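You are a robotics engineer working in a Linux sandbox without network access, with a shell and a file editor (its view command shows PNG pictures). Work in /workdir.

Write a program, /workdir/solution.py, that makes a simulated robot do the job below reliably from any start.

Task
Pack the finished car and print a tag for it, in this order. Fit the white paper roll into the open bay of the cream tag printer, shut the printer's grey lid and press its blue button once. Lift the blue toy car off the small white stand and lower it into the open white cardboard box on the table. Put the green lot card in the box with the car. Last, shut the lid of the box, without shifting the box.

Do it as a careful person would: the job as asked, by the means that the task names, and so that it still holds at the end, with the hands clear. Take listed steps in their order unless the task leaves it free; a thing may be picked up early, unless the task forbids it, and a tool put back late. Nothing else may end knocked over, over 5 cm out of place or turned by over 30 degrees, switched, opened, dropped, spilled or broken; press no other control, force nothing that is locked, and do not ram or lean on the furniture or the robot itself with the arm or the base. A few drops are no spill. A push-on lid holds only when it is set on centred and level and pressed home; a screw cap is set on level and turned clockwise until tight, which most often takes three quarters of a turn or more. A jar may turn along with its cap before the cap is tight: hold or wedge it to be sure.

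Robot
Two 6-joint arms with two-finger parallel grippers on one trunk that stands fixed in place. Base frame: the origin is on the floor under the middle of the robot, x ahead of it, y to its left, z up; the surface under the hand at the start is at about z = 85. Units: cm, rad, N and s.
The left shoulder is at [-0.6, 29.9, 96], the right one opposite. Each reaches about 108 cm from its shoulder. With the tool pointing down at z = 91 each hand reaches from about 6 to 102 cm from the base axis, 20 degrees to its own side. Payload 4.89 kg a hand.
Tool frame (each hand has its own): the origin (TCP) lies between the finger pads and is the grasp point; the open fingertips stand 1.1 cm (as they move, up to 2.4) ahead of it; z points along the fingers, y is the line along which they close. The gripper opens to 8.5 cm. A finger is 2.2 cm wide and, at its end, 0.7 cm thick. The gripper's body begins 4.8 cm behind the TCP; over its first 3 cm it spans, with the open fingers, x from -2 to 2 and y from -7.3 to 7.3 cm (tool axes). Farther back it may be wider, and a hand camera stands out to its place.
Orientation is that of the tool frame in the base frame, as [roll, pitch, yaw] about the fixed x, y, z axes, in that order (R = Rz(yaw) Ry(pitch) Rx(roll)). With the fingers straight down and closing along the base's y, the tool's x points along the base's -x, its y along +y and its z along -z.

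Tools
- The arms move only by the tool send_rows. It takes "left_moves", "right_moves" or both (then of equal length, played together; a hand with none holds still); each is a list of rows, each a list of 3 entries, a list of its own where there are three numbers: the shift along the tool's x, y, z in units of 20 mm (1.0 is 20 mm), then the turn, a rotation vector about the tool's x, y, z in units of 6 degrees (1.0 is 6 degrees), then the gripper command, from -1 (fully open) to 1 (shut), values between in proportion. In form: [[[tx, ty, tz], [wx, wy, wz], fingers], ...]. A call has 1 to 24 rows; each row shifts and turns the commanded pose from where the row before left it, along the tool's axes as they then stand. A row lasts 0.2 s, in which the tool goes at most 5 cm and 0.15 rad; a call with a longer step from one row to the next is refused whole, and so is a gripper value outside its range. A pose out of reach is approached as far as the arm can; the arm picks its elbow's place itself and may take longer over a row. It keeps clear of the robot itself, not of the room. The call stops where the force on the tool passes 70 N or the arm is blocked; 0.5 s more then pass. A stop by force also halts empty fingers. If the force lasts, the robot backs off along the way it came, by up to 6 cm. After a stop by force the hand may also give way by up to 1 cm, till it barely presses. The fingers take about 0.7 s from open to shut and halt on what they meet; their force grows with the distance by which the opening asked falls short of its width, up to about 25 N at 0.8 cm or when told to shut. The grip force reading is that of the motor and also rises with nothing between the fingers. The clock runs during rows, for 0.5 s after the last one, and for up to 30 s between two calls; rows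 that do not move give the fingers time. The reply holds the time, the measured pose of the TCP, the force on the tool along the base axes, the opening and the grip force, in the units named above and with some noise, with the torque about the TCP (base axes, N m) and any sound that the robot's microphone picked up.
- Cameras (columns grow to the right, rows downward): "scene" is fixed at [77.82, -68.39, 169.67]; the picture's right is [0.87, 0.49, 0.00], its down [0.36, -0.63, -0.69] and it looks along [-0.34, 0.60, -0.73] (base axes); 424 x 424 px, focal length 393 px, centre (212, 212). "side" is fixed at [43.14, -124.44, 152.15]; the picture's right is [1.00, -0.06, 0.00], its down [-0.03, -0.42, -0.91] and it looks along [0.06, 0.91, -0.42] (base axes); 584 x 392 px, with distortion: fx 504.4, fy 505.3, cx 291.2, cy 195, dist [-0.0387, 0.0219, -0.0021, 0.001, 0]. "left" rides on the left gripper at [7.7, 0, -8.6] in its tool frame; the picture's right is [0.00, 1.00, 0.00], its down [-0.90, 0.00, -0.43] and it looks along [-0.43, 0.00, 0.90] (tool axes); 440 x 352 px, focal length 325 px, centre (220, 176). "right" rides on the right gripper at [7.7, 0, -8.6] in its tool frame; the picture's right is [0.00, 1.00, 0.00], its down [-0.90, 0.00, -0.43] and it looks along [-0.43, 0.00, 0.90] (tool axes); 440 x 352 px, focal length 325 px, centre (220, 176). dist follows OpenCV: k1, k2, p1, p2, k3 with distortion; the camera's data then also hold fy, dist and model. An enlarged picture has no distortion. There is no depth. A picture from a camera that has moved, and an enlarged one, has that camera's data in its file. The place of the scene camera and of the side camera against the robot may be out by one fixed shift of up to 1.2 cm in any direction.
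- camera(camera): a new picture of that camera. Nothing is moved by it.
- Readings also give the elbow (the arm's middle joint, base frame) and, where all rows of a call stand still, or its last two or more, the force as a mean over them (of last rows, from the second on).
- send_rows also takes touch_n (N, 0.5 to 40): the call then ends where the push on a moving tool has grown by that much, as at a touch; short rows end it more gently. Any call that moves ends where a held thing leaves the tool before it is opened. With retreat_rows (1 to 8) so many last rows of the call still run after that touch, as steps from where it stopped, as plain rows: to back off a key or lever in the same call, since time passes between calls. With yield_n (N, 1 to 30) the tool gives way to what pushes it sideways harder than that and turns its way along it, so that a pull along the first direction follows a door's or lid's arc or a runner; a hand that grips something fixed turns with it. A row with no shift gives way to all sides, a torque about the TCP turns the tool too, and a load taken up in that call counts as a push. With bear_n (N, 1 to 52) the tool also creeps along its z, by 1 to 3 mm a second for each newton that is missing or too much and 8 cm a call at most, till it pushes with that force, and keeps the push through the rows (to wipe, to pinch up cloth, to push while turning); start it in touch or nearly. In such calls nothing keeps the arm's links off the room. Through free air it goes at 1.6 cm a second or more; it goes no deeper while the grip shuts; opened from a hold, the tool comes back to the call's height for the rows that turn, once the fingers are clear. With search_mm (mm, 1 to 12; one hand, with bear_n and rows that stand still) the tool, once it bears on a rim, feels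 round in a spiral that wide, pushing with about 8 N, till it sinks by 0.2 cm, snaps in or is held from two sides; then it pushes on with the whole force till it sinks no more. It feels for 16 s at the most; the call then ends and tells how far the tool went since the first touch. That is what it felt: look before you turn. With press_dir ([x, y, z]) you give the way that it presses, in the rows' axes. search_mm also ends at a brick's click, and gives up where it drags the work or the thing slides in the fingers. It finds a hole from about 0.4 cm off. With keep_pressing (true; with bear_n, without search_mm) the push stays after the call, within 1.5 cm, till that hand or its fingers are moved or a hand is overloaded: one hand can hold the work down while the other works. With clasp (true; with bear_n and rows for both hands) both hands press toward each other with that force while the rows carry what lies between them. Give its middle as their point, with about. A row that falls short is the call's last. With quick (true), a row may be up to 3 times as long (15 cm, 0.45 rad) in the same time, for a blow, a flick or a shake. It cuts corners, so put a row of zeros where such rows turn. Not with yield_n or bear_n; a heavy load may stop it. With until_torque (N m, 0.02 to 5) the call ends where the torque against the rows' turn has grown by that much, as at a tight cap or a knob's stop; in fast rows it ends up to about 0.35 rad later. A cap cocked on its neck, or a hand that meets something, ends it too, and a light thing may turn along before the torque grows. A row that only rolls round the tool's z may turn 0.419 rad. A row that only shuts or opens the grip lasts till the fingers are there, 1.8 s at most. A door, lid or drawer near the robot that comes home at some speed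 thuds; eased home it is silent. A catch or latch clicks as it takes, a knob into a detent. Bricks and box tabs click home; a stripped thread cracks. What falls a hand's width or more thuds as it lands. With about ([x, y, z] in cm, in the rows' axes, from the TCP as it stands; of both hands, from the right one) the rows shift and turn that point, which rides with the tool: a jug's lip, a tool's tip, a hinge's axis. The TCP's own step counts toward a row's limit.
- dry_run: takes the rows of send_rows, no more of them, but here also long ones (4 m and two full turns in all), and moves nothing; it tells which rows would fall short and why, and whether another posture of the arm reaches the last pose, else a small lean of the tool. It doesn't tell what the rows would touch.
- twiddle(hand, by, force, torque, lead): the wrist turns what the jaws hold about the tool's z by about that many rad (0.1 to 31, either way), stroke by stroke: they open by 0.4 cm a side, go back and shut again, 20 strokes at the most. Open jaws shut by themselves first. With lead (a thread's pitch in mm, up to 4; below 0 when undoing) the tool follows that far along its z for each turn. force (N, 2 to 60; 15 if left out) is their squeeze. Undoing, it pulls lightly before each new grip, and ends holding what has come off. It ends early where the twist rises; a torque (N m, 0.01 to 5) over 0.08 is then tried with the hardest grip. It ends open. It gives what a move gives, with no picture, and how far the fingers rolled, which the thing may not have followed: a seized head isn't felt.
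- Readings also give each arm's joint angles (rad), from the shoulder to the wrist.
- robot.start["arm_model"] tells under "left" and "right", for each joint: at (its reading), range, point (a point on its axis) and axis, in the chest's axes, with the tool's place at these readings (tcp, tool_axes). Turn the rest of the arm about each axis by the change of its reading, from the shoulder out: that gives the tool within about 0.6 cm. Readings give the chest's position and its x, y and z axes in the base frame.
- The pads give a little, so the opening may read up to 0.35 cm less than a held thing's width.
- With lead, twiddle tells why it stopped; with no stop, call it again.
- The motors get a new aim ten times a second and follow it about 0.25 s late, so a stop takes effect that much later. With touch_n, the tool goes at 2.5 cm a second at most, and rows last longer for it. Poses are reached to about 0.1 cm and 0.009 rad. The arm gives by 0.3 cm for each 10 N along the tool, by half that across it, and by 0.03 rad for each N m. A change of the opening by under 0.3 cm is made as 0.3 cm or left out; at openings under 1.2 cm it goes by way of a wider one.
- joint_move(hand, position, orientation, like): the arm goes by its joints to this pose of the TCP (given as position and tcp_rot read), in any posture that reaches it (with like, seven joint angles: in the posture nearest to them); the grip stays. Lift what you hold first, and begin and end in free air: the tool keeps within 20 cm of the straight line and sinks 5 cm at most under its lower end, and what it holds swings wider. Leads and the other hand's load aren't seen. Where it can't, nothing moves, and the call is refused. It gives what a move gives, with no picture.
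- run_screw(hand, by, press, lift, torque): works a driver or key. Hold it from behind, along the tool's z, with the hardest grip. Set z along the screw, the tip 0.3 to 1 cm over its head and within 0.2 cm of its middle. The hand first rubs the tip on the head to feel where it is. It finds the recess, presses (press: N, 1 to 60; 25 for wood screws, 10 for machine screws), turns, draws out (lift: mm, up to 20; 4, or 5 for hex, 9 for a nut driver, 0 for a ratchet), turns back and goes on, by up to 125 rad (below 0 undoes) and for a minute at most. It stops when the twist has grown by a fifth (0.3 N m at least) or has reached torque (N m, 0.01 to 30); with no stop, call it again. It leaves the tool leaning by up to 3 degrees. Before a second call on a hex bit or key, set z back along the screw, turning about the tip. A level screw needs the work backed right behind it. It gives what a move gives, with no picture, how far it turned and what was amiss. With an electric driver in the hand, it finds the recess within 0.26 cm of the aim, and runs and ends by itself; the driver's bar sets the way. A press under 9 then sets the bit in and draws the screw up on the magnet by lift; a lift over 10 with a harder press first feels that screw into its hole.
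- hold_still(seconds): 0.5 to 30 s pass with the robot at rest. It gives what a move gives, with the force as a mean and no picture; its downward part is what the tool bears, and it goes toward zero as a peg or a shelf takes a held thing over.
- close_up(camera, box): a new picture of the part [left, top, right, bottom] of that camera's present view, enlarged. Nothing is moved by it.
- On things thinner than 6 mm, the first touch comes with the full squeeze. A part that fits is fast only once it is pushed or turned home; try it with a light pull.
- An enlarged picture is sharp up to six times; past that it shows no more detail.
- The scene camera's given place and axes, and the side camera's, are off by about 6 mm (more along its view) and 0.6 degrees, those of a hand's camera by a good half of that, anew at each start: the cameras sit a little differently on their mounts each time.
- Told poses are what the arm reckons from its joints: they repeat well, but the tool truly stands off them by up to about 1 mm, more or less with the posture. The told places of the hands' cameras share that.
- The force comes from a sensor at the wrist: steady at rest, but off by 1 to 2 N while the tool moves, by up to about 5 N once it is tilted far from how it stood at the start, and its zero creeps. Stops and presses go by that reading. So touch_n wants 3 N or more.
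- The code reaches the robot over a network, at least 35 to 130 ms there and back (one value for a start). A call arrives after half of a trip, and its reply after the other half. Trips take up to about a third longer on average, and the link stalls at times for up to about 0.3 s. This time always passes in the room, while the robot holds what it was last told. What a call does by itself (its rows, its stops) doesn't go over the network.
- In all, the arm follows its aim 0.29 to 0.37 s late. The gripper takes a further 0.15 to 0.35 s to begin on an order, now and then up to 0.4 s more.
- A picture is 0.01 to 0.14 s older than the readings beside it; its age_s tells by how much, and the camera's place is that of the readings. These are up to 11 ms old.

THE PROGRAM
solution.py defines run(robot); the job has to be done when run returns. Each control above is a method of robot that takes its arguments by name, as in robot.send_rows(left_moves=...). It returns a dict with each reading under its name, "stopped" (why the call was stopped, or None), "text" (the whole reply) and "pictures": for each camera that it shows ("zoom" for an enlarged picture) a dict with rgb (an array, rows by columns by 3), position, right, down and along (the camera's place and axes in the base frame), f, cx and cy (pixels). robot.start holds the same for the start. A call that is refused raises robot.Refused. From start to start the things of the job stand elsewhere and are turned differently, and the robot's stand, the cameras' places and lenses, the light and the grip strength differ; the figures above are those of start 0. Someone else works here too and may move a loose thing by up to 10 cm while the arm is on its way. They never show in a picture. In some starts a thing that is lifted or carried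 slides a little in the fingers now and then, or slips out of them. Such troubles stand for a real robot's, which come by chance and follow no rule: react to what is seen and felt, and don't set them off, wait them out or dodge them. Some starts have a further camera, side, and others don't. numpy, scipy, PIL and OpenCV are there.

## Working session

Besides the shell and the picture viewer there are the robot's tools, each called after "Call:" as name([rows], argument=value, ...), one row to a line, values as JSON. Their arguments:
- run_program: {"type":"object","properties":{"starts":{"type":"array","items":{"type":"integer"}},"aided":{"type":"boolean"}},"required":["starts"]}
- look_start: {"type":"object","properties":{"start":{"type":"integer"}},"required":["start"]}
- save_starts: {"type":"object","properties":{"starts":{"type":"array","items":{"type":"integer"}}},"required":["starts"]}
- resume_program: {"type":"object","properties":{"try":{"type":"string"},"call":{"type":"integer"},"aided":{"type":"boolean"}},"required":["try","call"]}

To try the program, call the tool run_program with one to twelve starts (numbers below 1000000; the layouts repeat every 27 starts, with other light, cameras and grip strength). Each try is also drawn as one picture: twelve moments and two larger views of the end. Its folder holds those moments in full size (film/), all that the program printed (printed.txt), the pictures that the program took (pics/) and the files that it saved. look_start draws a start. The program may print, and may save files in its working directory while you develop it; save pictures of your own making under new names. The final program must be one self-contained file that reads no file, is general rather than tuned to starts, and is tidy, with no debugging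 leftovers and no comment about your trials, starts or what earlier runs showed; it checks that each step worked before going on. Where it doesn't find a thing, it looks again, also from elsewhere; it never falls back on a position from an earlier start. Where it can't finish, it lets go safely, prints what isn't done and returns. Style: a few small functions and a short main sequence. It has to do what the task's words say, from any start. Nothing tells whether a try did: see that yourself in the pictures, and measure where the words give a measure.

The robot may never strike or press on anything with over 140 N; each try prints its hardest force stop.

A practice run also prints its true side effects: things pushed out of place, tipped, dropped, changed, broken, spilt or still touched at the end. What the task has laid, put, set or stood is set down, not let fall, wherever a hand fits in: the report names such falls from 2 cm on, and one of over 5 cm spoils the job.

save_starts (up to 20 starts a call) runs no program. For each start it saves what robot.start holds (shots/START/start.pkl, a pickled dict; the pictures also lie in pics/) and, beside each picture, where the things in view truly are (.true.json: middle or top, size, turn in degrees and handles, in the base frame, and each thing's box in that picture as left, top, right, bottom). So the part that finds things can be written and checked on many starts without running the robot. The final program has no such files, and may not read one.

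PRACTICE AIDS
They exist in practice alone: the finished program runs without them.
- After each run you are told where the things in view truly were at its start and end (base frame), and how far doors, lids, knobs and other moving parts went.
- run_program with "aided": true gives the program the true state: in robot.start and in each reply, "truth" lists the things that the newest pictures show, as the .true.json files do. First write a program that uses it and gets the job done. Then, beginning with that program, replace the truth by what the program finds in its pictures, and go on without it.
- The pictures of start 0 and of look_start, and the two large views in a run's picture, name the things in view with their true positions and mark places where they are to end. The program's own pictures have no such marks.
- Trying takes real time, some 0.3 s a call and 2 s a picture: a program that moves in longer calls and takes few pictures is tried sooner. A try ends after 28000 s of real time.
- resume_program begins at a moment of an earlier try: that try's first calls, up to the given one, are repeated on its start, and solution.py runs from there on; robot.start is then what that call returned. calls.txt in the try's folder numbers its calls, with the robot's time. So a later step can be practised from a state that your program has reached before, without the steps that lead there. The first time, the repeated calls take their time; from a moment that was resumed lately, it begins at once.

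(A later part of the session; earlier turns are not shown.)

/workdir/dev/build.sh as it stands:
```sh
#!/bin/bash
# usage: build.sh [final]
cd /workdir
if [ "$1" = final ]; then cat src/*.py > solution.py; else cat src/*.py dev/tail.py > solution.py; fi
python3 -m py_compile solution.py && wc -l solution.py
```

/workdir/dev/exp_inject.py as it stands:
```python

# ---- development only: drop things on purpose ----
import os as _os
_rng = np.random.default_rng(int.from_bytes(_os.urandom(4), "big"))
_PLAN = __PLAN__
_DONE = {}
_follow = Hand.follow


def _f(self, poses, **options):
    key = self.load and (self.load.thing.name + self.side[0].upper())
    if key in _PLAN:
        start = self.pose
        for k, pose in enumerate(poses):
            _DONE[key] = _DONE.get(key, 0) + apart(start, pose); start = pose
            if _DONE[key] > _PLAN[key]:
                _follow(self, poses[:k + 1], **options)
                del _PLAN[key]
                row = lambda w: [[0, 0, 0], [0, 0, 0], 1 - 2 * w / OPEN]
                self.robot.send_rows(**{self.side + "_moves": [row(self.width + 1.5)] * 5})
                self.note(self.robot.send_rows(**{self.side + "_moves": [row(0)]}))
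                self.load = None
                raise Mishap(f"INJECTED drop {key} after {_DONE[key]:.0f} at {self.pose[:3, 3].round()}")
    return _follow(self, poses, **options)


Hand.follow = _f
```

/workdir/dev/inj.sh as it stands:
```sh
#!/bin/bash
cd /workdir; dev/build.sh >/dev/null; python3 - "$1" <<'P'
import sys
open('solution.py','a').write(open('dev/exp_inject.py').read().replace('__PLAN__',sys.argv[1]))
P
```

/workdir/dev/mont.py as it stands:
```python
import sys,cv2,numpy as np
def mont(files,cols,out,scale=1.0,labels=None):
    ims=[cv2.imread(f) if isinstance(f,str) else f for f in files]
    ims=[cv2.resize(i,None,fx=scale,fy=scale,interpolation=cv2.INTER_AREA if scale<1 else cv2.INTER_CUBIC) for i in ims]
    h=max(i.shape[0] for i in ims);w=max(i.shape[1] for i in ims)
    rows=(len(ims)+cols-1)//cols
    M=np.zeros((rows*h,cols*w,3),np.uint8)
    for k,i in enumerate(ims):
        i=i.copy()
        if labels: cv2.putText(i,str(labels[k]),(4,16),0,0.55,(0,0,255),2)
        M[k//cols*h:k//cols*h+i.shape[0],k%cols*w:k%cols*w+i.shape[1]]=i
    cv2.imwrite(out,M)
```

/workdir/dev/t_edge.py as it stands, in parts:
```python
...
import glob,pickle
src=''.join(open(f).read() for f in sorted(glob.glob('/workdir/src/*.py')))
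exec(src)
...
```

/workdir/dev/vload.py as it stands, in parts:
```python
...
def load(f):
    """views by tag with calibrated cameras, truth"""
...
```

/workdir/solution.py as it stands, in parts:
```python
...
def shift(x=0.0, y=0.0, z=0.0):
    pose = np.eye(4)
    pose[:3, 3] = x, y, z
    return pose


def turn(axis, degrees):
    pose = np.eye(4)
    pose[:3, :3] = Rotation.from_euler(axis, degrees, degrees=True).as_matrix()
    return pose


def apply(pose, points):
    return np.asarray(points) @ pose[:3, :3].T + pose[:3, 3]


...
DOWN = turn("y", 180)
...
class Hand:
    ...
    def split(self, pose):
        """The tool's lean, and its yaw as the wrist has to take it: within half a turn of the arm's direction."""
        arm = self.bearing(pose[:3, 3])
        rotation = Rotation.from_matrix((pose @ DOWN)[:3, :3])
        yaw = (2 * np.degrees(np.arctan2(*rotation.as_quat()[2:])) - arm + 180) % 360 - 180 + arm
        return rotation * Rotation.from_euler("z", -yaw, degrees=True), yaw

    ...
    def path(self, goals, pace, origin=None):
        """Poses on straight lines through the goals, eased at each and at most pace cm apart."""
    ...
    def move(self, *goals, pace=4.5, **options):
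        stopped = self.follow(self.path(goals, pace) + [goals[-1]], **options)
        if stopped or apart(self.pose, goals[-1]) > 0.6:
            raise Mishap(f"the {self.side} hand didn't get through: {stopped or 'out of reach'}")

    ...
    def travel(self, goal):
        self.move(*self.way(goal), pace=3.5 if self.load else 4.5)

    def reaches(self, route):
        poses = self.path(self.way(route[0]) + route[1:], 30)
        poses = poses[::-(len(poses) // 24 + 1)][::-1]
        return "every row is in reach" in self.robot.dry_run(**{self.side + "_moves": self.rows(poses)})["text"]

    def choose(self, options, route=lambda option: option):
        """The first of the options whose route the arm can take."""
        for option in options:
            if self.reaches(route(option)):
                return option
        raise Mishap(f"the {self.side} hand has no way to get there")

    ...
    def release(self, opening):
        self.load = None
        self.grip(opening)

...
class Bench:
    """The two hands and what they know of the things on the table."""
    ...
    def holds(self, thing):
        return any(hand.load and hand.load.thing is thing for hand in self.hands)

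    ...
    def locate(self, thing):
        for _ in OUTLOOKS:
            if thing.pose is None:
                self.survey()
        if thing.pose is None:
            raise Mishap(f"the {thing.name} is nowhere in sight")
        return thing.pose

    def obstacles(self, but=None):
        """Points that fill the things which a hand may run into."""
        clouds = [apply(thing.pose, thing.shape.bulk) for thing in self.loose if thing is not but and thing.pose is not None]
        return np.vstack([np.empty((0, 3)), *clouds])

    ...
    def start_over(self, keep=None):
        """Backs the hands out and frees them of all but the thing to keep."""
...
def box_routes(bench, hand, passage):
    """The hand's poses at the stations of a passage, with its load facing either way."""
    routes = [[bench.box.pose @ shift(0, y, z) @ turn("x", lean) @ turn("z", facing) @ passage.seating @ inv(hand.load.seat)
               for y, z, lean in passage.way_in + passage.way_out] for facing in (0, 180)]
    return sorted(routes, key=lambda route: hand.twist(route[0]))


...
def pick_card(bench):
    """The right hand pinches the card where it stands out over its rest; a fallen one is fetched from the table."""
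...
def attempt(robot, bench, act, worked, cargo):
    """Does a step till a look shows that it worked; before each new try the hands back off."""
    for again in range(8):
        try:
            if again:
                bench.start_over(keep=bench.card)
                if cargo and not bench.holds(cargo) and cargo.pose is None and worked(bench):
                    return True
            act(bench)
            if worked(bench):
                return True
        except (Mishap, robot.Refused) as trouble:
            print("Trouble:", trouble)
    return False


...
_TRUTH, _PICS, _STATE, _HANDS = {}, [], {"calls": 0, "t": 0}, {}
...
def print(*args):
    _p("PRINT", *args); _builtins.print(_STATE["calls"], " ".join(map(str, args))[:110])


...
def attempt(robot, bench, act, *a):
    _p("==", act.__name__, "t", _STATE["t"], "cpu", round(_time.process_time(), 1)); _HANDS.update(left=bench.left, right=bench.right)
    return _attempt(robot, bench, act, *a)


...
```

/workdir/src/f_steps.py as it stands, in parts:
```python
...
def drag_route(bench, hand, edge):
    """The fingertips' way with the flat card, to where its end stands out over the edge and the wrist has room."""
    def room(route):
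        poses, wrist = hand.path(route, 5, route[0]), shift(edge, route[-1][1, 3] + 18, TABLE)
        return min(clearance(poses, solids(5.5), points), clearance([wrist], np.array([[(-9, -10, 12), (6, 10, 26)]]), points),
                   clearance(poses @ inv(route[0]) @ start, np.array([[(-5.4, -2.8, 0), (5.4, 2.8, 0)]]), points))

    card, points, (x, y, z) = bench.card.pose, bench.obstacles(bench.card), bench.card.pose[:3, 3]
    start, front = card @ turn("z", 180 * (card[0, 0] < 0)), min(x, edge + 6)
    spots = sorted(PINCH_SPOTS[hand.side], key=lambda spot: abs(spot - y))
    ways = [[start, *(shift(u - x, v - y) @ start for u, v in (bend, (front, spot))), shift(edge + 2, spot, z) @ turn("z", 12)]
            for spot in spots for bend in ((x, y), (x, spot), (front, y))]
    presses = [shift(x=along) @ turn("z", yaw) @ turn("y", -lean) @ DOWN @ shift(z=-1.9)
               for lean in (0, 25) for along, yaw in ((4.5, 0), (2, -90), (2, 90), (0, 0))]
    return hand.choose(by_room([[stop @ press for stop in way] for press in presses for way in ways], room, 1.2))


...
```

```bash
cd /workdir && cp old/final059.py solution.py; awk -F'[][]' '$2>=34' runs/066_start22/log.txt | grep -v "find \|check (other\|^.[0-9]*. room\|touch short 0.9" | cut -c1-170 | tail -32; ls runs/066_start22/pics | grep png | tail -9 | tr '\n' ' '; python3 - <<'E'
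import sys,glob,cv2
sys.path.insert(0,'dev')
from mont import mont
fs=sorted(glob.glob('runs/066_start22/pics/*.png'))[-8:]
mont([cv2.resize(cv2.imread(f),(360,288)) for f in fs],4,'view/m1.png',1,[f.split('/')[-1][:5] for f in fs])
E
```

```text
[34] == pack_card t 737.1 cpu 6.5
[42] BOXMEAN2 lid 101.0 true 100.8 box q 0.00 at [37.18  7.39 93.7 ] 9 err [-0.05 -0.02 -0.  ] -0.6
[54] t=785.8 send_rows stopped=stopped in row 11 (left hand): TOUCH [] w=5.52,8.51
[55] t=789.7 TRUTH lot card [37.8, 48.1, 85.0] by 10.4 yaw 3.0 tilt 0 now None
[63] t=804.7 send_rows stopped=stopped in row 10 (left hand): TOUCH [] w=5.52,8.51
[64] t=808.6 TRUTH lot card [32.1, 54.2, 85.0] by 8.3 yaw 5.0 tilt 0 now None
[72] t=823.9 send_rows stopped=stopped in row 10 (left hand): TOUCH [] w=5.52,8.51
[72] touch short 1.0
[73] t=826.6 TRUTH lot card [28.2, 55.5, 85.0] by 4.1 yaw 10.0 tilt 0 now None
[81] t=841.6 send_rows stopped=stopped in row 11 (left hand): TOUCH [] w=5.52,8.51
[82] t=843.1 TRUTH lot card [27.6, 55.9, 85.0] by 0.7 yaw 12.0 tilt 0 now None
[93] t=864.4 TRUTH lot card [27.8, 55.4, 86.1] by 1.2 yaw 13.0 tilt 14 now None
[94] t=866.9 SEAT lot card left [-4.65 -0.02  4.89] z 96.2 tilt 14 w 0.05 
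[104] reseat card q 0.57 by [-0.31 -0.    0.09] pivot -0.6 middle err [-0.02 -0.04 -0.18] tilt 70 true 110
[107] lower_into_box (other 0.00) box q 0.79 at [36.95  7.7  93.7 ] 9 err [-0.23  0.33 -0.  ] -0.9
[109] lower_into_box (other 0.00) box q 0.79 at [36.95  7.71 93.7 ] 9 err [-0.22  0.34 -0.  ] -0.9
[111] touch short 0.07
[112] t=900.4 TRUTH lot card [37.4, 5.6, 89.0] by 50.8 yaw 10.0 tilt 110 now None
[119] BOXMEAN1 lid 101.0 true 100.8 box q 0.00 at [37.21  7.38 93.7 ] 9 err [-0.02 -0.03 -0.  ] -0.6
[119] share green 0.087
[119] PRINT pack_card True
[119] == shut_box t 918.6 cpu 14.4
[124] t=934.5 TRUTH box lid [38.3, 1.4, 94.2] by 9.1 yaw None tilt None now 5.4
[126] t=937.5 TRUTH box lid [38.3, 1.3, 93.6] by 0.6 yaw None tilt None now -0.0
[126] t=937.5 send_rows stopped=stopped in row 8 (left hand): TOUCH ['heard: thud'] w=0.0,8.51
[131] share pale 0.988
[131] share blue 0.0
[131] PRINT shut_box True
[137] end t 955.5
485_left.png 491_left.png 502_right.png 503_left.png 504_right.png 507_right.png 509_right.png 520_left.png 532_left.png 
```

View /workdir/view/m1.png

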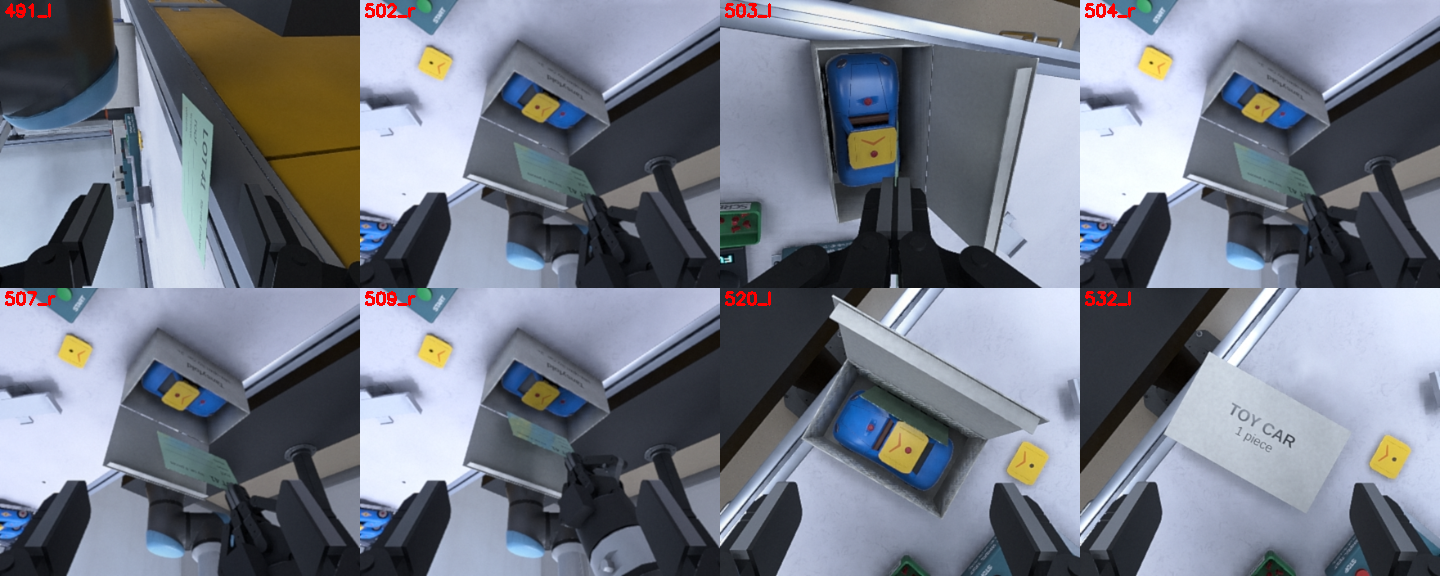

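```bash
cd /workdir && head -3 runs/066_start22/log.txt | cut -c1-160; cat > dev/exp_flat4.py <<'E'


import os as _os


def _run(robot):
    rng = np.random.default_rng(int.from_bytes(_os.urandom(4), "big"))
    bench = Bench(robot)
    _HANDS.update(left=bench.left, right=bench.right)
    right = bench.right
    box = apply(bench.locate(bench.box), (0, -5.6, 0))
    bench.loose = [t for t in bench.loose if t is not bench.roll]
    pick_card(bench)
    roll = np.array(_TRUTH["tag roll"]["centre"])
    for _ in range(200):
        x, y = rng.uniform(37, 47), box[1] + rng.choice((1, 1, -1)) * rng.uniform(13, 21)
        spot = shift(x, y, 85.1)
        if np.hypot(x - roll[0], y - roll[1]) > 11 and np.hypot(*(bench.obstacles()[:, :2] - (x, y)).T).min() > 6.2:
            pose = turn("z", rng.uniform(-150, -95)) @ turn("x", -90) @ DOWN
            goal = shift(*np.array([x, y, 117]) - (pose @ right.load.seat)[:3, 3]) @ pose
            if right.reaches([goal]): break
    else:
        return print("no spot")
    right.travel(goal)
    right.release(5)
    right.move(right.pose @ shift(z=-4))
    bench.loose.append(bench.roll)
    print("drop", round(x), round(y), "box", box[:2].round())
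    bench.start_over()
    global lower_into_box
    lower_into_box = lambda bench, hand, passage: hand.travel(hand.choose(box_routes(bench, hand, passage))[0])
    print("held", attempt(robot, bench, pack_card, lambda bench: bench.holds(bench.card), None))
E
dev/build.sh >/dev/null && cat dev/exp_flat4.py >> solution.py && sed -i 's/for again in range(8):/for again in range(3):/' solution.py
```

```text
[1] t=697.8 TRUTH lot card [44.7, 40.3, 85.0] by 41.4 yaw 0.0 tilt 0 now None
[1] t=697.8 send_rows stopped= ['heard: thud'] w=8.51,8.51
[34] find printer q 0.47 at [ 77.17 -34.03  94.19] -1 err [-0.33 -0.13  0.29] -0.6
```

Call:
run_program(starts=[0,1,2,3,5,8], aided=true)

```text
start 0: the program ran to its end; ended at 68 s after 116 calls; force stops 0; side effects: card is still touched; picture: runs/067_start0/film.png
truly, at the start (base frame, cm): tag roll middle [44.0, -15.0, 88.0], turned -42.0 degrees; printer roll bay top [84.4, -25.5, 86.4], turned -90.0 degrees; printer lid middle [89.1, -25.5, 98.4], turned to 80.0 degrees (shut 0.0, open 105.0); print button middle [77.5, -28.9, 93.5], slid to -0.0 (shut 0.0, open 0.3); toy car middle [58.7, 34.2, 91.5], turned -35.0 degrees; toy box middle [36.6, 1.7, 89.3], turned -81.0 degrees; lot card middle [39.0, -37.0, 91.7], turned -90.0 degrees; box lid middle [43.1, 2.7, 99.8], turned to 100.0 degrees (shut 0.0, open 150.0); direction switch middle [61.6, -11.5, 103.9], slid to -0.5 (shut -0.5, open 0.5); cordless screwdriver middle [63.5, -11.5, 97.5], turned -90.0 degrees; tape measure middle [39.0, -37.0, 88.3], turned -90.0 degrees; spare wheel middle [55.7, -25.3, 86.0], turned -47.0 degrees; parts tray middle [57.5, -24.5, 86.8], turned -88.0 degrees; spare wheel middle [55.8, -21.5, 86.0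], turned -82.0 degrees; spare wheel middle [59.1, -27.2, 86.0], turned -71.0 degrees; spare wheel middle [59.3, -23.1, 86.0], turned -58.0 degrees
truly, at the end (base frame, cm): tag roll middle [44.0, -15.0, 88.0], turned -42.0 degrees; printer roll bay top [84.4, -25.5, 86.4], turned -90.0 degrees; printer lid middle [89.1, -25.5, 98.4], turned to 80.0 degrees (shut 0.0, open 105.0); print button middle [77.5, -28.9, 93.5], slid to -0.0 (shut 0.0, open 0.3); toy car middle [58.7, 34.2, 91.5], turned -35.0 degrees; toy box middle [36.6, 1.7, 89.3], turned -81.0 degrees; lot card middle [38.4, -36.8, 102.4], turned -92.0 degrees; box lid middle [43.1, 2.7, 99.8], turned to 100.0 degrees (shut 0.0, open 150.0); tape measure middle [39.0, -37.0, 88.3], turned -90.0 degrees; spare wheel middle [55.7, -25.3, 86.0], turned -47.0 degrees; spare wheel middle [59.1, -27.2, 86.0], turned -71.0 degrees; parts tray middle [57.5, -24.5, 86.8], turned -88.0 degrees; spare wheel middle [55.8, -21.5, 86.0], turned -82.0 degrees; bench scale tare button middle [54.9, -54.0, 86.9], slid to -0.0 (shut 0.0, open 0.2); spare wheel middle [59.3, -23.1, 86.0], turned -58.0 degrees; bench scale middle [63.5, -48.5, 85.9], turned -90.0 degrees
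truly, parts that move: printer lid turns from 0 (shut) to 105 (open) degrees: 80 at the start, 80 to 80 on the way, 80 at the end; print button slides from 0 (shut) to 3 (open) mm: -0 at the start, -0 to -0 on the way, -0 at the end; box lid turns from 0 (shut) to 150 (open) degrees: 100 at the start, 100 to 100 on the way, 100 at the end; direction switch slides from -5 (shut) to 5 (open) mm: -5 at the start, -5 to -5 on the way, -5 at the end; rear right wheel turns from 0 (shut) to 360 (open) degrees: 0 at the start, 0 to 0 on the way, 0 at the end; front right wheel turns from 0 (shut) to 360 (open) degrees: 0 at the start, 0 to 0 on the way, 0 at the end; rear left wheel turns from 0 (shut) to 360 (open) degrees: 0 at the start, 0 to 0 on the way, 0 at the end; bench scale tare button slides from 0 (shut) to 2 (open) mm: -0 at the start, -0 to -0 on the way, -0 at the end
116 no spot

start 1: the program ran to its end; ended at 359 s after 161 calls; force stops 0; side effects: screw tray was pushed out of place; wheel tray was pushed out of place; card is still touched; picture: runs/067_start1/film.png
truly, at the start (base frame, cm): tag roll middle [36.9, -9.1, 88.0], turned 146.0 degrees; printer lid middle [89.1, -25.5, 98.4], turned to 80.0 degrees (shut 0.0, open 105.0); print button middle [77.5, -28.9, 93.5], slid to -0.0 (shut 0.0, open 0.3); toy car middle [58.7, 34.2, 91.5], turned -35.0 degrees; toy box middle [37.0, 11.1, 89.3], turned -1.0 degrees; lot card middle [38.9, -37.0, 91.7], turned -90.0 degrees; box lid middle [37.1, 17.7, 99.8], turned to 100.0 degrees (shut 0.0, open 150.0); direction switch middle [61.5, -11.5, 103.9], slid to -0.5 (shut -0.5, open 0.5); bonnet screw middle [56.8, 31.5, 92.3], turned -35.0 degrees; front left wheel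 middle [58.9, 28.1, 89.7], turned to 0.0 degrees (shut 0.0, open 360.0); front right wheel middle [52.9, 32.3, 89.7], turned to 0.0 degrees (shut 0.0, open 360.0); car roof middle [56.0, 16.4, 85.3], turned -80.0 degrees; car roof middle [59.7, 35.6, 94.1], turned -35.0 degrees; start button middle [61.9, 6.5, 88.7], slid to -0.0 (shut 0.0, open 0.3); roof screw middle [60.1, 36.2, 94.2], turned -35.0 degrees; cordless screwdriver middle [63.5, -11.5, 97.5], turned -90.0 degrees
truly, at the end (base frame, cm): tag roll middle [36.9, -9.1, 88.0], turned 146.0 degrees; printer lid middle [89.1, -25.5, 98.4], turned to 80.0 degrees (shut 0.0, open 105.0); print button middle [77.5, -28.9, 93.5], slid to -0.0 (shut 0.0, open 0.3); toy car middle [58.7, 34.2, 91.5], turned -35.0 degrees; toy box middle [37.0, 11.1, 89.3], turned -1.0 degrees; lot card middle [37.0, 8.2, 106.1], turned 179.0 degrees; box lid middle [37.1, 17.7, 99.8], turned to 100.0 degrees (shut 0.0, open 150.0); direction switch middle [61.5, -11.5, 103.9], slid to -0.5 (shut -0.5, open 0.5); car roof middle [56.0, 16.4, 85.3], turned -80.0 degrees; start button middle [61.9, 6.5, 88.7], slid to -0.0 (shut 0.0, open 0.3); roof screw middle [60.1, 36.2, 94.2], turned -35.0 degrees; car roof middle [59.7, 35.6, 94.1], turned -35.0 degrees; stop button middle [61.9, 0.5, 88.7], slid to -0.0 (shut 0.0, open 0.3); cordless screwdriver middle [63.5, -11.5, 97.5], turned -90.0 degrees; rear right wheel middle [58.6, 40.5, 89.7], turned to 0.0 degrees (shut 0.0, open 360.0); front right wheel middle [52.9, 32.3, 89.7], turned to 0.0 degrees (shut 0.0, open 360.0)
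truly, parts that move: printer lid turns from 0 (shut) to 105 (open) degrees: 80 at the start, 80 to 80 on the way, 80 at the end; print button slides from 0 (shut) to 3 (open) mm: -0 at the start, -0 to -0 on the way, -0 at the end; box lid turns from 0 (shut) to 150 (open) degrees: 100 at the start, 100 to 100 on the way, 100 at the end; direction switch slides from -5 (shut) to 5 (open) mm: -5 at the start, -5 to -5 on the way, -5 at the end; front left wheel turns from 0 (shut) to 360 (open) degrees: 0 at the start, 0 to 0 on the way, 0 at the end; front right wheel turns from 0 (shut) to 360 (open) degrees: 0 at the start, 0 to 0 on the way, 0 at the end; start button slides from 0 (shut) to 3 (open) mm: -0 at the start, -0 to -0 on the way, -0 at the end; rear left wheel turns from 0 (shut) to 360 (open) degrees: 0 at the start, 0 to 0 on the way, 0 at the end
47 drop 47 -3 box [37. 11.]
161 held True

start 2: the program ran to its end; ended at 362 s after 177 calls; force stops 0; side effects: card is still touched; picture: runs/067_start2/film.png
truly, at the start (base frame, cm): tag roll middle [45.8, -23.6, 88.0], turned -66.0 degrees; printer lid middle [94.1, -30.5, 98.4], turned to 80.0 degrees (shut 0.0, open 105.0); print button middle [82.5, -33.9, 93.5], slid to -0.0 (shut 0.0, open 0.3); toy car middle [63.7, 29.2, 91.5], turned -35.0 degrees; toy box middle [41.8, -1.9, 89.3], turned 177.0 degrees; lot card middle [44.0, -42.0, 91.7], turned -90.0 degrees; box lid middle [41.5, -8.5, 99.8], turned to 100.0 degrees (shut 0.0, open 150.0); tape measure middle [44.0, -42.0, 88.3], turned -90.0 degrees; cordless screwdriver middle [68.5, -16.5, 97.5], turned -90.0 degrees; spare wheel middle [60.7, -30.3, 86.0], turned -47.0 degrees; spare wheel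 middle [60.8, -26.5, 86.0], turned -82.0 degrees; parts tray middle [62.5, -29.5, 86.8], turned -88.0 degrees; spare wheel middle [64.1, -32.2, 86.0], turned -71.0 degrees; front right wheel middle [57.9, 27.3, 89.7], turned to 0.0 degrees (shut 0.0, open 360.0); spare wheel middle [64.3, -28.1, 86.0], turned -58.0 degrees; car roof middle [61.0, 11.5, 85.3], turned -80.0 degrees
truly, at the end (base frame, cm): tag roll middle [45.8, -23.6, 88.0], turned -66.0 degrees; printer lid middle [94.1, -30.5, 98.4], turned to 80.0 degrees (shut 0.0, open 105.0); print button middle [82.5, -33.9, 93.5], slid to -0.0 (shut 0.0, open 0.3); toy car middle [63.7, 29.2, 91.5], turned -35.0 degrees; toy box middle [41.8, -1.9, 89.3], turned 177.0 degrees; lot card middle [41.8, 0.8, 106.1], turned 178.0 degrees; box lid middle [41.5, -8.5, 99.8], turned to 100.0 degrees (shut 0.0, open 150.0); car roof middle [61.0, 11.5, 85.3], turned -80.0 degrees; tape measure middle [44.0, -42.0, 88.3], turned -90.0 degrees; start button middle [66.9, 1.5, 88.7], slid to -0.0 (shut 0.0, open 0.3); parts tray middle [58.2, -15.0, 86.2], turned -92.0 degrees; stop button middle [66.9, -4.5, 88.7], slid to -0.0 (shut 0.0, open 0.3); front right wheel middle [57.9, 27.3, 89.7], turned to 0.0 degrees (shut 0.0, open 360.0); cordless screwdriver middle [68.5, -16.5, 97.5], turned -90.0 degrees; front left wheel middle [63.9, 23.1, 89.7], turned to 0.0 degrees (shut 0.0, open 360.0); bench scale tare button middle [59.9, -59.0, 86.9], slid to -0.0 (shut 0.0, open 0.2)
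truly, parts that move: printer lid turns from 0 (shut) to 105 (open) degrees: 80 at the start, 80 to 80 on the way, 80 at the end; print button slides from 0 (shut) to 3 (open) mm: -0 at the start, -0 to -0 on the way, -0 at the end; box lid turns from 0 (shut) to 150 (open) degrees: 100 at the start, 100 to 100 on the way, 100 at the end; front right wheel turns from 0 (shut) to 360 (open) degrees: 0 at the start, 0 to 0 on the way, 0 at the end; rear left wheel turns from 0 (shut) to 360 (open) degrees: 0 at the start, 0 to 0.3 on the way, 0 at the end; front left wheel turns from 0 (shut) to 360 (open) degrees: 0 at the start, 0 to 0 on the way, 0 at the end; rear right wheel turns from 0 (shut) to 360 (open) degrees: 0 at the start, 0 to 0 on the way, 0 at the end; direction switch slides from -5 (shut) to 5 (open) mm: -5 at the start, -5 to -5 on the way, -5 at the end
49 drop 44 15 box [42. -2.]
177 held True

start 3: the program ran to its end; ended at 326 s after 164 calls; force stops 0; side effects: card is still touched; picture: runs/067_start3/film.png
truly, at the start (base frame, cm): tag roll middle [47.9, -18.2, 88.0], turned 16.0 degrees; printer lid middle [89.1, -20.5, 98.4], turned to 80.0 degrees (shut 0.0, open 105.0); print button middle [77.5, -23.9, 93.5], slid to -0.0 (shut 0.0, open 0.3); toy car middle [58.7, 39.2, 91.5], turned -35.0 degrees; toy box middle [38.6, 8.6, 89.3], turned -14.0 degrees; lot card middle [38.9, -32.0, 91.7], turned -90.0 degrees; box lid middle [40.2, 15.0, 99.8], turned to 100.0 degrees (shut 0.0, open 150.0); direction switch middle [61.5, -6.5, 103.9], slid to -0.5 (shut -0.5, open 0.5); cordless screwdriver middle [63.5, -6.5, 97.5], turned -90.0 degrees; start button middle [61.9, 11.5, 88.7], slid to -0.0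 (shut 0.0, open 0.3); bonnet screw middle [56.8, 36.5, 92.3], turned -35.0 degrees; stop button middle [61.9, 5.5, 88.7], slid to -0.0 (shut 0.0, open 0.3); car roof middle [56.0, 21.4, 85.3], turned -80.0 degrees; tape measure middle [39.0, -32.0, 88.3], turned -90.0 degrees; front left wheel middle [58.9, 33.1, 89.7], turned to 0.0 degrees (shut 0.0, open 360.0); front right wheel middle [52.9, 37.3, 89.7], turned to 0.0 degrees (shut 0.0, open 360.0)
truly, at the end (base frame, cm): tag roll middle [47.9, -18.2, 88.0], turned 16.0 degrees; printer lid middle [89.1, -20.5, 98.4], turned to 80.0 degrees (shut 0.0, open 105.0); print button middle [77.5, -23.9, 93.5], slid to -0.0 (shut 0.0, open 0.3); toy car middle [58.7, 39.2, 91.5], turned -35.0 degrees; toy box middle [38.6, 8.6, 89.3], turned -14.0 degrees; lot card middle [38.0, 6.2, 106.0], turned 166.0 degrees; box lid middle [40.2, 15.0, 99.8], turned to 100.0 degrees (shut 0.0, open 150.0); direction switch middle [61.5, -6.5, 103.9], slid to -0.5 (shut -0.5, open 0.5); spare screw middle [53.0, -3.8, 85.9], turned -55.0 degrees; spare screw middle [53.9, -2.5, 85.8], turned -70.0 degrees; parts tray middle [53.2, -5.0, 86.2], turned -92.0 degrees; spare screw middle [53.0, -5.6, 85.8], turned -130.0 degrees; spare screw middle [54.4, -3.8, 85.8], turned 15.0 degrees; cordless screwdriver middle [63.5, -6.5, 97.5], turned -90.0 degrees; car roof middle [59.7, 40.6, 94.1], turned -35.0 degrees; roof screw middle [60.1, 41.2, 94.2], turned -35.0 degrees
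truly, parts that move: printer lid turns from 0 (shut) to 105 (open) degrees: 80 at the start, 80 to 80 on the way, 80 at the end; print button slides from 0 (shut) to 3 (open) mm: -0 at the start, -0 to -0 on the way, -0 at the end; box lid turns from 0 (shut) to 150 (open) degrees: 100 at the start, 100 to 100 on the way, 100 at the end; direction switch slides from -5 (shut) to 5 (open) mm: -5 at the start, -5 to -5 on the way, -5 at the end; start button slides from 0 (shut) to 3 (open) mm: -0 at the start, -0 to -0 on the way, -0 at the end; stop button slides from 0 (shut) to 3 (open) mm: -0 at the start, -0 to -0 on the way, -0 at the end; front left wheel turns from 0 (shut) to 360 (open) degrees: 0 at the start, 0 to 0 on the way, 0 at the end; front right wheel turns from 0 (shut) to 360 (open) degrees: 0 at the start, 0 to 0 on the way, 0 at the end
52 drop 42 -7 box [38.  8.]
164 held True

start 5: the program ran to its end; ended at 553 s after 269 calls; force stops 0; side effects: card is still touched; picture: runs/067_start5/film.png
truly, at the start (base frame, cm): tag roll middle [49.1, -25.5, 88.0], turned -140.0 degrees; printer roll bay top [89.4, -25.5, 86.4], turned -90.0 degrees; printer lid middle [94.1, -25.5, 98.4], turned to 80.0 degrees (shut 0.0, open 105.0); print button middle [82.5, -28.9, 93.5], slid to -0.0 (shut 0.0, open 0.3); toy car middle [63.7, 34.2, 91.5], turned -35.0 degrees; toy box middle [46.9, -5.5, 89.3], turned -87.0 degrees; lot card middle [43.9, -37.0, 91.7], turned -90.0 degrees; box lid middle [53.5, -5.2, 99.8], turned to 100.0 degrees (shut 0.0, open 150.0); direction switch middle [66.5, -11.5, 103.9], slid to -0.5 (shut -0.5, open 0.5); tape measure middle [44.0, -37.0, 88.3], turned -90.0 degrees; cordless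 screwdriver middle [68.5, -11.5, 97.5], turned -90.0 degrees; spare wheel middle [60.7, -25.3, 86.0], turned -47.0 degrees; parts tray middle [62.5, -24.5, 86.8], turned -88.0 degrees; spare wheel middle [64.1, -27.2, 86.0], turned -71.0 degrees; spare wheel middle [60.8, -21.5, 86.0], turned -82.0 degrees; spare wheel middle [64.3, -23.1, 86.0], turned -58.0 degrees
truly, at the end (base frame, cm): tag roll middle [49.1, -25.5, 88.0], turned -140.0 degrees; printer roll bay top [89.4, -25.5, 86.4], turned -90.0 degrees; printer lid middle [94.1, -25.5, 98.4], turned to 80.0 degrees (shut 0.0, open 105.0); print button middle [82.5, -28.9, 93.5], slid to -0.0 (shut 0.0, open 0.3); toy car middle [63.7, 34.2, 91.5], turned -35.0 degrees; toy box middle [46.9, -5.5, 89.3], turned -87.0 degrees; lot card middle [44.1, -6.1, 105.9], turned 92.0 degrees; box lid middle [53.5, -5.2, 99.8], turned to 100.0 degrees (shut 0.0, open 150.0); parts tray middle [58.2, -10.0, 86.2], turned -92.0 degrees; cordless screwdriver middle [68.5, -11.5, 97.5], turned -90.0 degrees; stop button middle [66.9, 0.5, 88.7], slid to -0.0 (shut 0.0, open 0.3); start button middle [66.9, 6.5, 88.7], slid to -0.0 (shut 0.0, open 0.3); car roof middle [61.0, 16.4, 85.3], turned -80.0 degrees; spare wheel middle [60.8, -21.5, 86.0], turned -82.0 degrees; tape measure middle [44.0, -37.0, 88.3], turned -90.0 degrees; spare wheel middle [60.7, -25.3, 86.0], turned -47.0 degrees
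truly, parts that move: printer lid turns from 0 (shut) to 105 (open) degrees: 80 at the start, 80 to 80 on the way, 80 at the end; print button slides from 0 (shut) to 3 (open) mm: -0 at the start, -0 to -0 on the way, -0 at the end; box lid turns from 0 (shut) to 150 (open) degrees: 100 at the start, 100 to 100 on the way, 100 at the end; direction switch slides from -5 (shut) to 5 (open) mm: -5 at the start, -5 to -5 on the way, -5 at the end; rear right wheel turns from 0 (shut) to 360 (open) degrees: 0 at the start, 0 to 0 on the way, 0 at the end; front right wheel turns from 0 (shut) to 360 (open) degrees: 0 at the start, 0 to 0 on the way, 0 at the end; bench scale tare button slides from 0 (shut) to 2 (open) mm: -0 at the start, -0 to -0 on the way, -0 at the end; start button slides from 0 (shut) to 3 (open) mm: -0 at the start, -0 to -0 on the way, -0 at the end
60 drop 41 12 box [47. -6.]
128 Trouble: the card is no longer in sight
269 held True

start 8: the program ran to its end; ended at 358 s after 168 calls; force stops 0; side effects: wheel tray was pushed out of place; screw tray was pushed out of place; card is still touched; picture: runs/067_start8/film.png
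truly, at the start (base frame, cm): tag roll middle [38.3, -10.6, 88.0], turned -14.0 degrees; printer lid middle [89.1, -25.5, 98.4], turned to 80.0 degrees (shut 0.0, open 105.0); print button middle [77.5, -28.9, 93.5], slid to -0.0 (shut 0.0, open 0.3); toy car middle [58.7, 34.2, 91.5], turned -35.0 degrees; toy box middle [34.4, 14.5, 89.3], turned -89.0 degrees; lot card middle [38.9, -37.0, 91.7], turned -90.0 degrees; box lid middle [41.0, 14.6, 99.8], turned to 100.0 degrees (shut 0.0, open 150.0); direction switch middle [61.5, -11.5, 103.9], slid to -0.5 (shut -0.5, open 0.5); cordless screwdriver middle [63.5, -11.5, 97.5], turned -90.0 degrees; bonnet screw middle [56.8, 31.5, 92.3], turned -35.0 degrees; car roof middle [59.7, 35.6, 94.1], turned -35.0 degrees; front right wheel middle [52.9, 32.3, 89.7], turned to 0.0 degrees (shut 0.0, open 360.0); roof screw middle [60.1, 36.2, 94.2], turned -35.0 degrees; front left wheel middle [58.9, 28.1, 89.7], turned to 0.0 degrees (shut 0.0, open 360.0); tape measure middle [39.0, -37.0, 88.3], turned -90.0 degrees; car roof middle [56.0, 16.4, 85.3], turned -80.0 degrees
truly, at the end (base frame, cm): tag roll middle [38.3, -10.6, 88.0], turned -14.0 degrees; printer lid middle [89.1, -25.5, 98.4], turned to 80.0 degrees (shut 0.0, open 105.0); toy car middle [58.7, 34.2, 91.5], turned -35.0 degrees; toy box middle [34.4, 14.5, 89.3], turned -89.0 degrees; lot card middle [31.9, 14.4, 105.8], turned -90.0 degrees; box lid middle [41.0, 14.6, 99.8], turned to 100.0 degrees (shut 0.0, open 150.0); roof screw middle [60.1, 36.2, 94.2], turned -35.0 degrees; car roof middle [59.7, 35.6, 94.1], turned -35.0 degrees; car roof middle [56.0, 16.4, 85.3], turned -80.0 degrees; rear right wheel middle [58.6, 40.5,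 89.7], turned to 0.0 degrees (shut 0.0, open 360.0); front right wheel middle [52.9, 32.3, 89.7], turned to 0.0 degrees (shut 0.0, open 360.0); start button middle [61.9, 6.5, 88.7], slid to -0.0 (shut 0.0, open 0.3); bonnet screw middle [56.8, 31.5, 92.3], turned -35.0 degrees; stop button middle [61.9, 0.5, 88.7], slid to -0.0 (shut 0.0, open 0.3); front left wheel middle [58.9, 28.1, 89.7], turned to 0.0 degrees (shut 0.0, open 360.0); cordless screwdriver middle [63.5, -11.5, 97.5], turned -90.0 degrees
truly, parts that move: printer lid turns from 0 (shut) to 105 (open) degrees: 80 at the start, 80 to 80 on the way, 80 at the end; print button slides from 0 (shut) to 3 (open) mm: -0 at the start, -0 to -0 on the way, -0 at the end; box lid turns from 0 (shut) to 150 (open) degrees: 100 at the start, 100 to 100 on the way, 100 at the end; direction switch slides from -5 (shut) to 5 (open) mm: -5 at the start, -5 to -5 on the way, -5 at the end; front right wheel turns from 0 (shut) to 360 (open) degrees: 0 at the start, 0 to 0 on the way, 0 at the end; front left wheel turns from 0 (shut) to 360 (open) degrees: 0 at the start, 0 to 0 on the way, 0 at the end; rear right wheel turns from 0 (shut) to 360 (open) degrees: 0 at the start, 0 to 0 on the way, 0 at the end; rear left wheel turns from 0 (shut) to 360 (open) degrees: 0 at the start, 0 to 0 on the way, 0 at the end
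49 drop 47 -1 box [35. 15.]
168 held True
```

```bash
cd /workdir && cp old/final059.py solution.py; for s in 1 8; do awk -F'[][]' '$2>=44' runs/067_start$s/log.txt | grep "TRUTH\|room\|PRINT" | cut -c1-100 | head -14; done; python3 - <<'E'
import sys,glob,cv2,pickle
sys.path.insert(0,'dev')
from mont import mont
ims,labs=[],[]
for s in 1,8:
    P=[p for p in pickle.load(open(f'runs/067_start{s}/pics.pkl','rb')) if 'pose' in p and p['hand']=='right' and p['call']>85]
    for p in P[1:7]:
        ims.append(cv2.resize(p['pic']['rgb'][...,::-1],(240,192))); labs.append(f"{s}:{p['call']}")
mont(ims,6,'view/m1.png',1,labs)
E
```

```text
[46] t=76.9 TRUTH lot card [48.2, -4.1, 86.3] by 34.6 yaw -114.0 tilt 160 now None
[47] PRINT drop 47 -3 box [37. 11.]
[93] room 6 of 96 2.0
[104] room 14 of 96 2.92
[108] t=217.9 TRUTH lot card [48.2, -14.2, 85.0] by 10.2 yaw -117.0 tilt 180 now None
[109] t=222.1 TRUTH lot card [47.1, -22.5, 85.0] by 8.4 yaw -119.0 tilt 180 now None
[113] room 33 of 96 1.87
[118] t=249.9 TRUTH lot card [37.5, -23.9, 85.0] by 9.7 yaw -116.0 tilt 180 now None
[122] room 45 of 96 2.81
[125] t=268.3 TRUTH lot card [42.2, -21.2, 85.0] by 5.4 yaw -116.0 tilt 180 now None
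[126] t=271.0 TRUTH lot card [42.7, -20.9, 85.0] by 0.6 yaw -116.0 tilt 180 now None
[127] t=275.1 TRUTH lot card [36.0, -23.5, 85.0] by 7.2 yaw -122.0 tilt 180 now None
[131] room 56 of 96 2.2
[136] t=300.2 TRUTH lot card [29.3, -26.0, 85.0] by 7.2 yaw -144.0 tilt 180 now None
[48] t=78.7 TRUTH lot card [49.2, -3.7, 86.4] by 35.3 yaw -137.0 tilt 158 now None
[49] PRINT drop 47 -1 box [35. 15.]
[95] room 5 of 96 1.95
[101] t=190.4 TRUTH lot card [49.7, -16.8, 86.4] by 13.1 yaw -138.0 tilt 161 now None
[106] room 11 of 96 1.74
[112] t=221.6 TRUTH lot card [46.1, -17.9, 85.0] by 4.0 yaw -143.0 tilt 180 now None
[117] room 12 of 96 1.22
[122] t=248.5 TRUTH lot card [41.1, -22.7, 85.0] by 6.9 yaw -144.0 tilt 180 now None
[126] room 33 of 96 3.15
[132] t=273.5 TRUTH lot card [32.7, -23.5, 85.0] by 8.4 yaw -148.0 tilt 180 now None
[137] room 50 of 96 1.28
[142] t=298.0 TRUTH lot card [28.0, -24.2, 85.0] by 4.8 yaw -164.0 tilt 180 now None
[146] room 75 of 96 3.3
[151] t=317.0 TRUTH lot card [27.4, -24.0, 85.0] by 0.6 yaw -167.0 tilt 180 now None
```

View /workdir/view/m1.png

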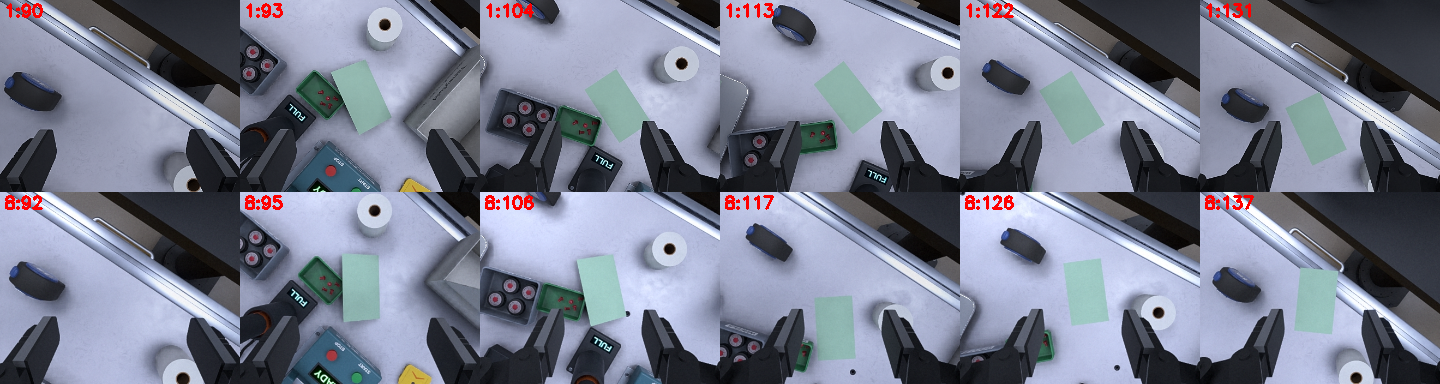

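```bash
cd /workdir && python3 - <<'E'
import glob
def rep(a,b):
    hits=[p for p in glob.glob('src/*.py') if a in open(p).read()]
    assert len(hits)==1,(a,hits); s=open(hits[0]).read(); assert s.count(a)==1; open(hits[0],'w').write(s.replace(a,b))
rep('for spot in spots for bend in ((x, y), (x, spot), (front, y))]','for spot in spots for bend in ((front, y), (x, y), (x, spot))]')
E
bash dev/inj.sh "{'cardR': _rng.uniform(18, 58)}"; diff -r old/src061 src | grep -c '^>'
```

```text
15
```

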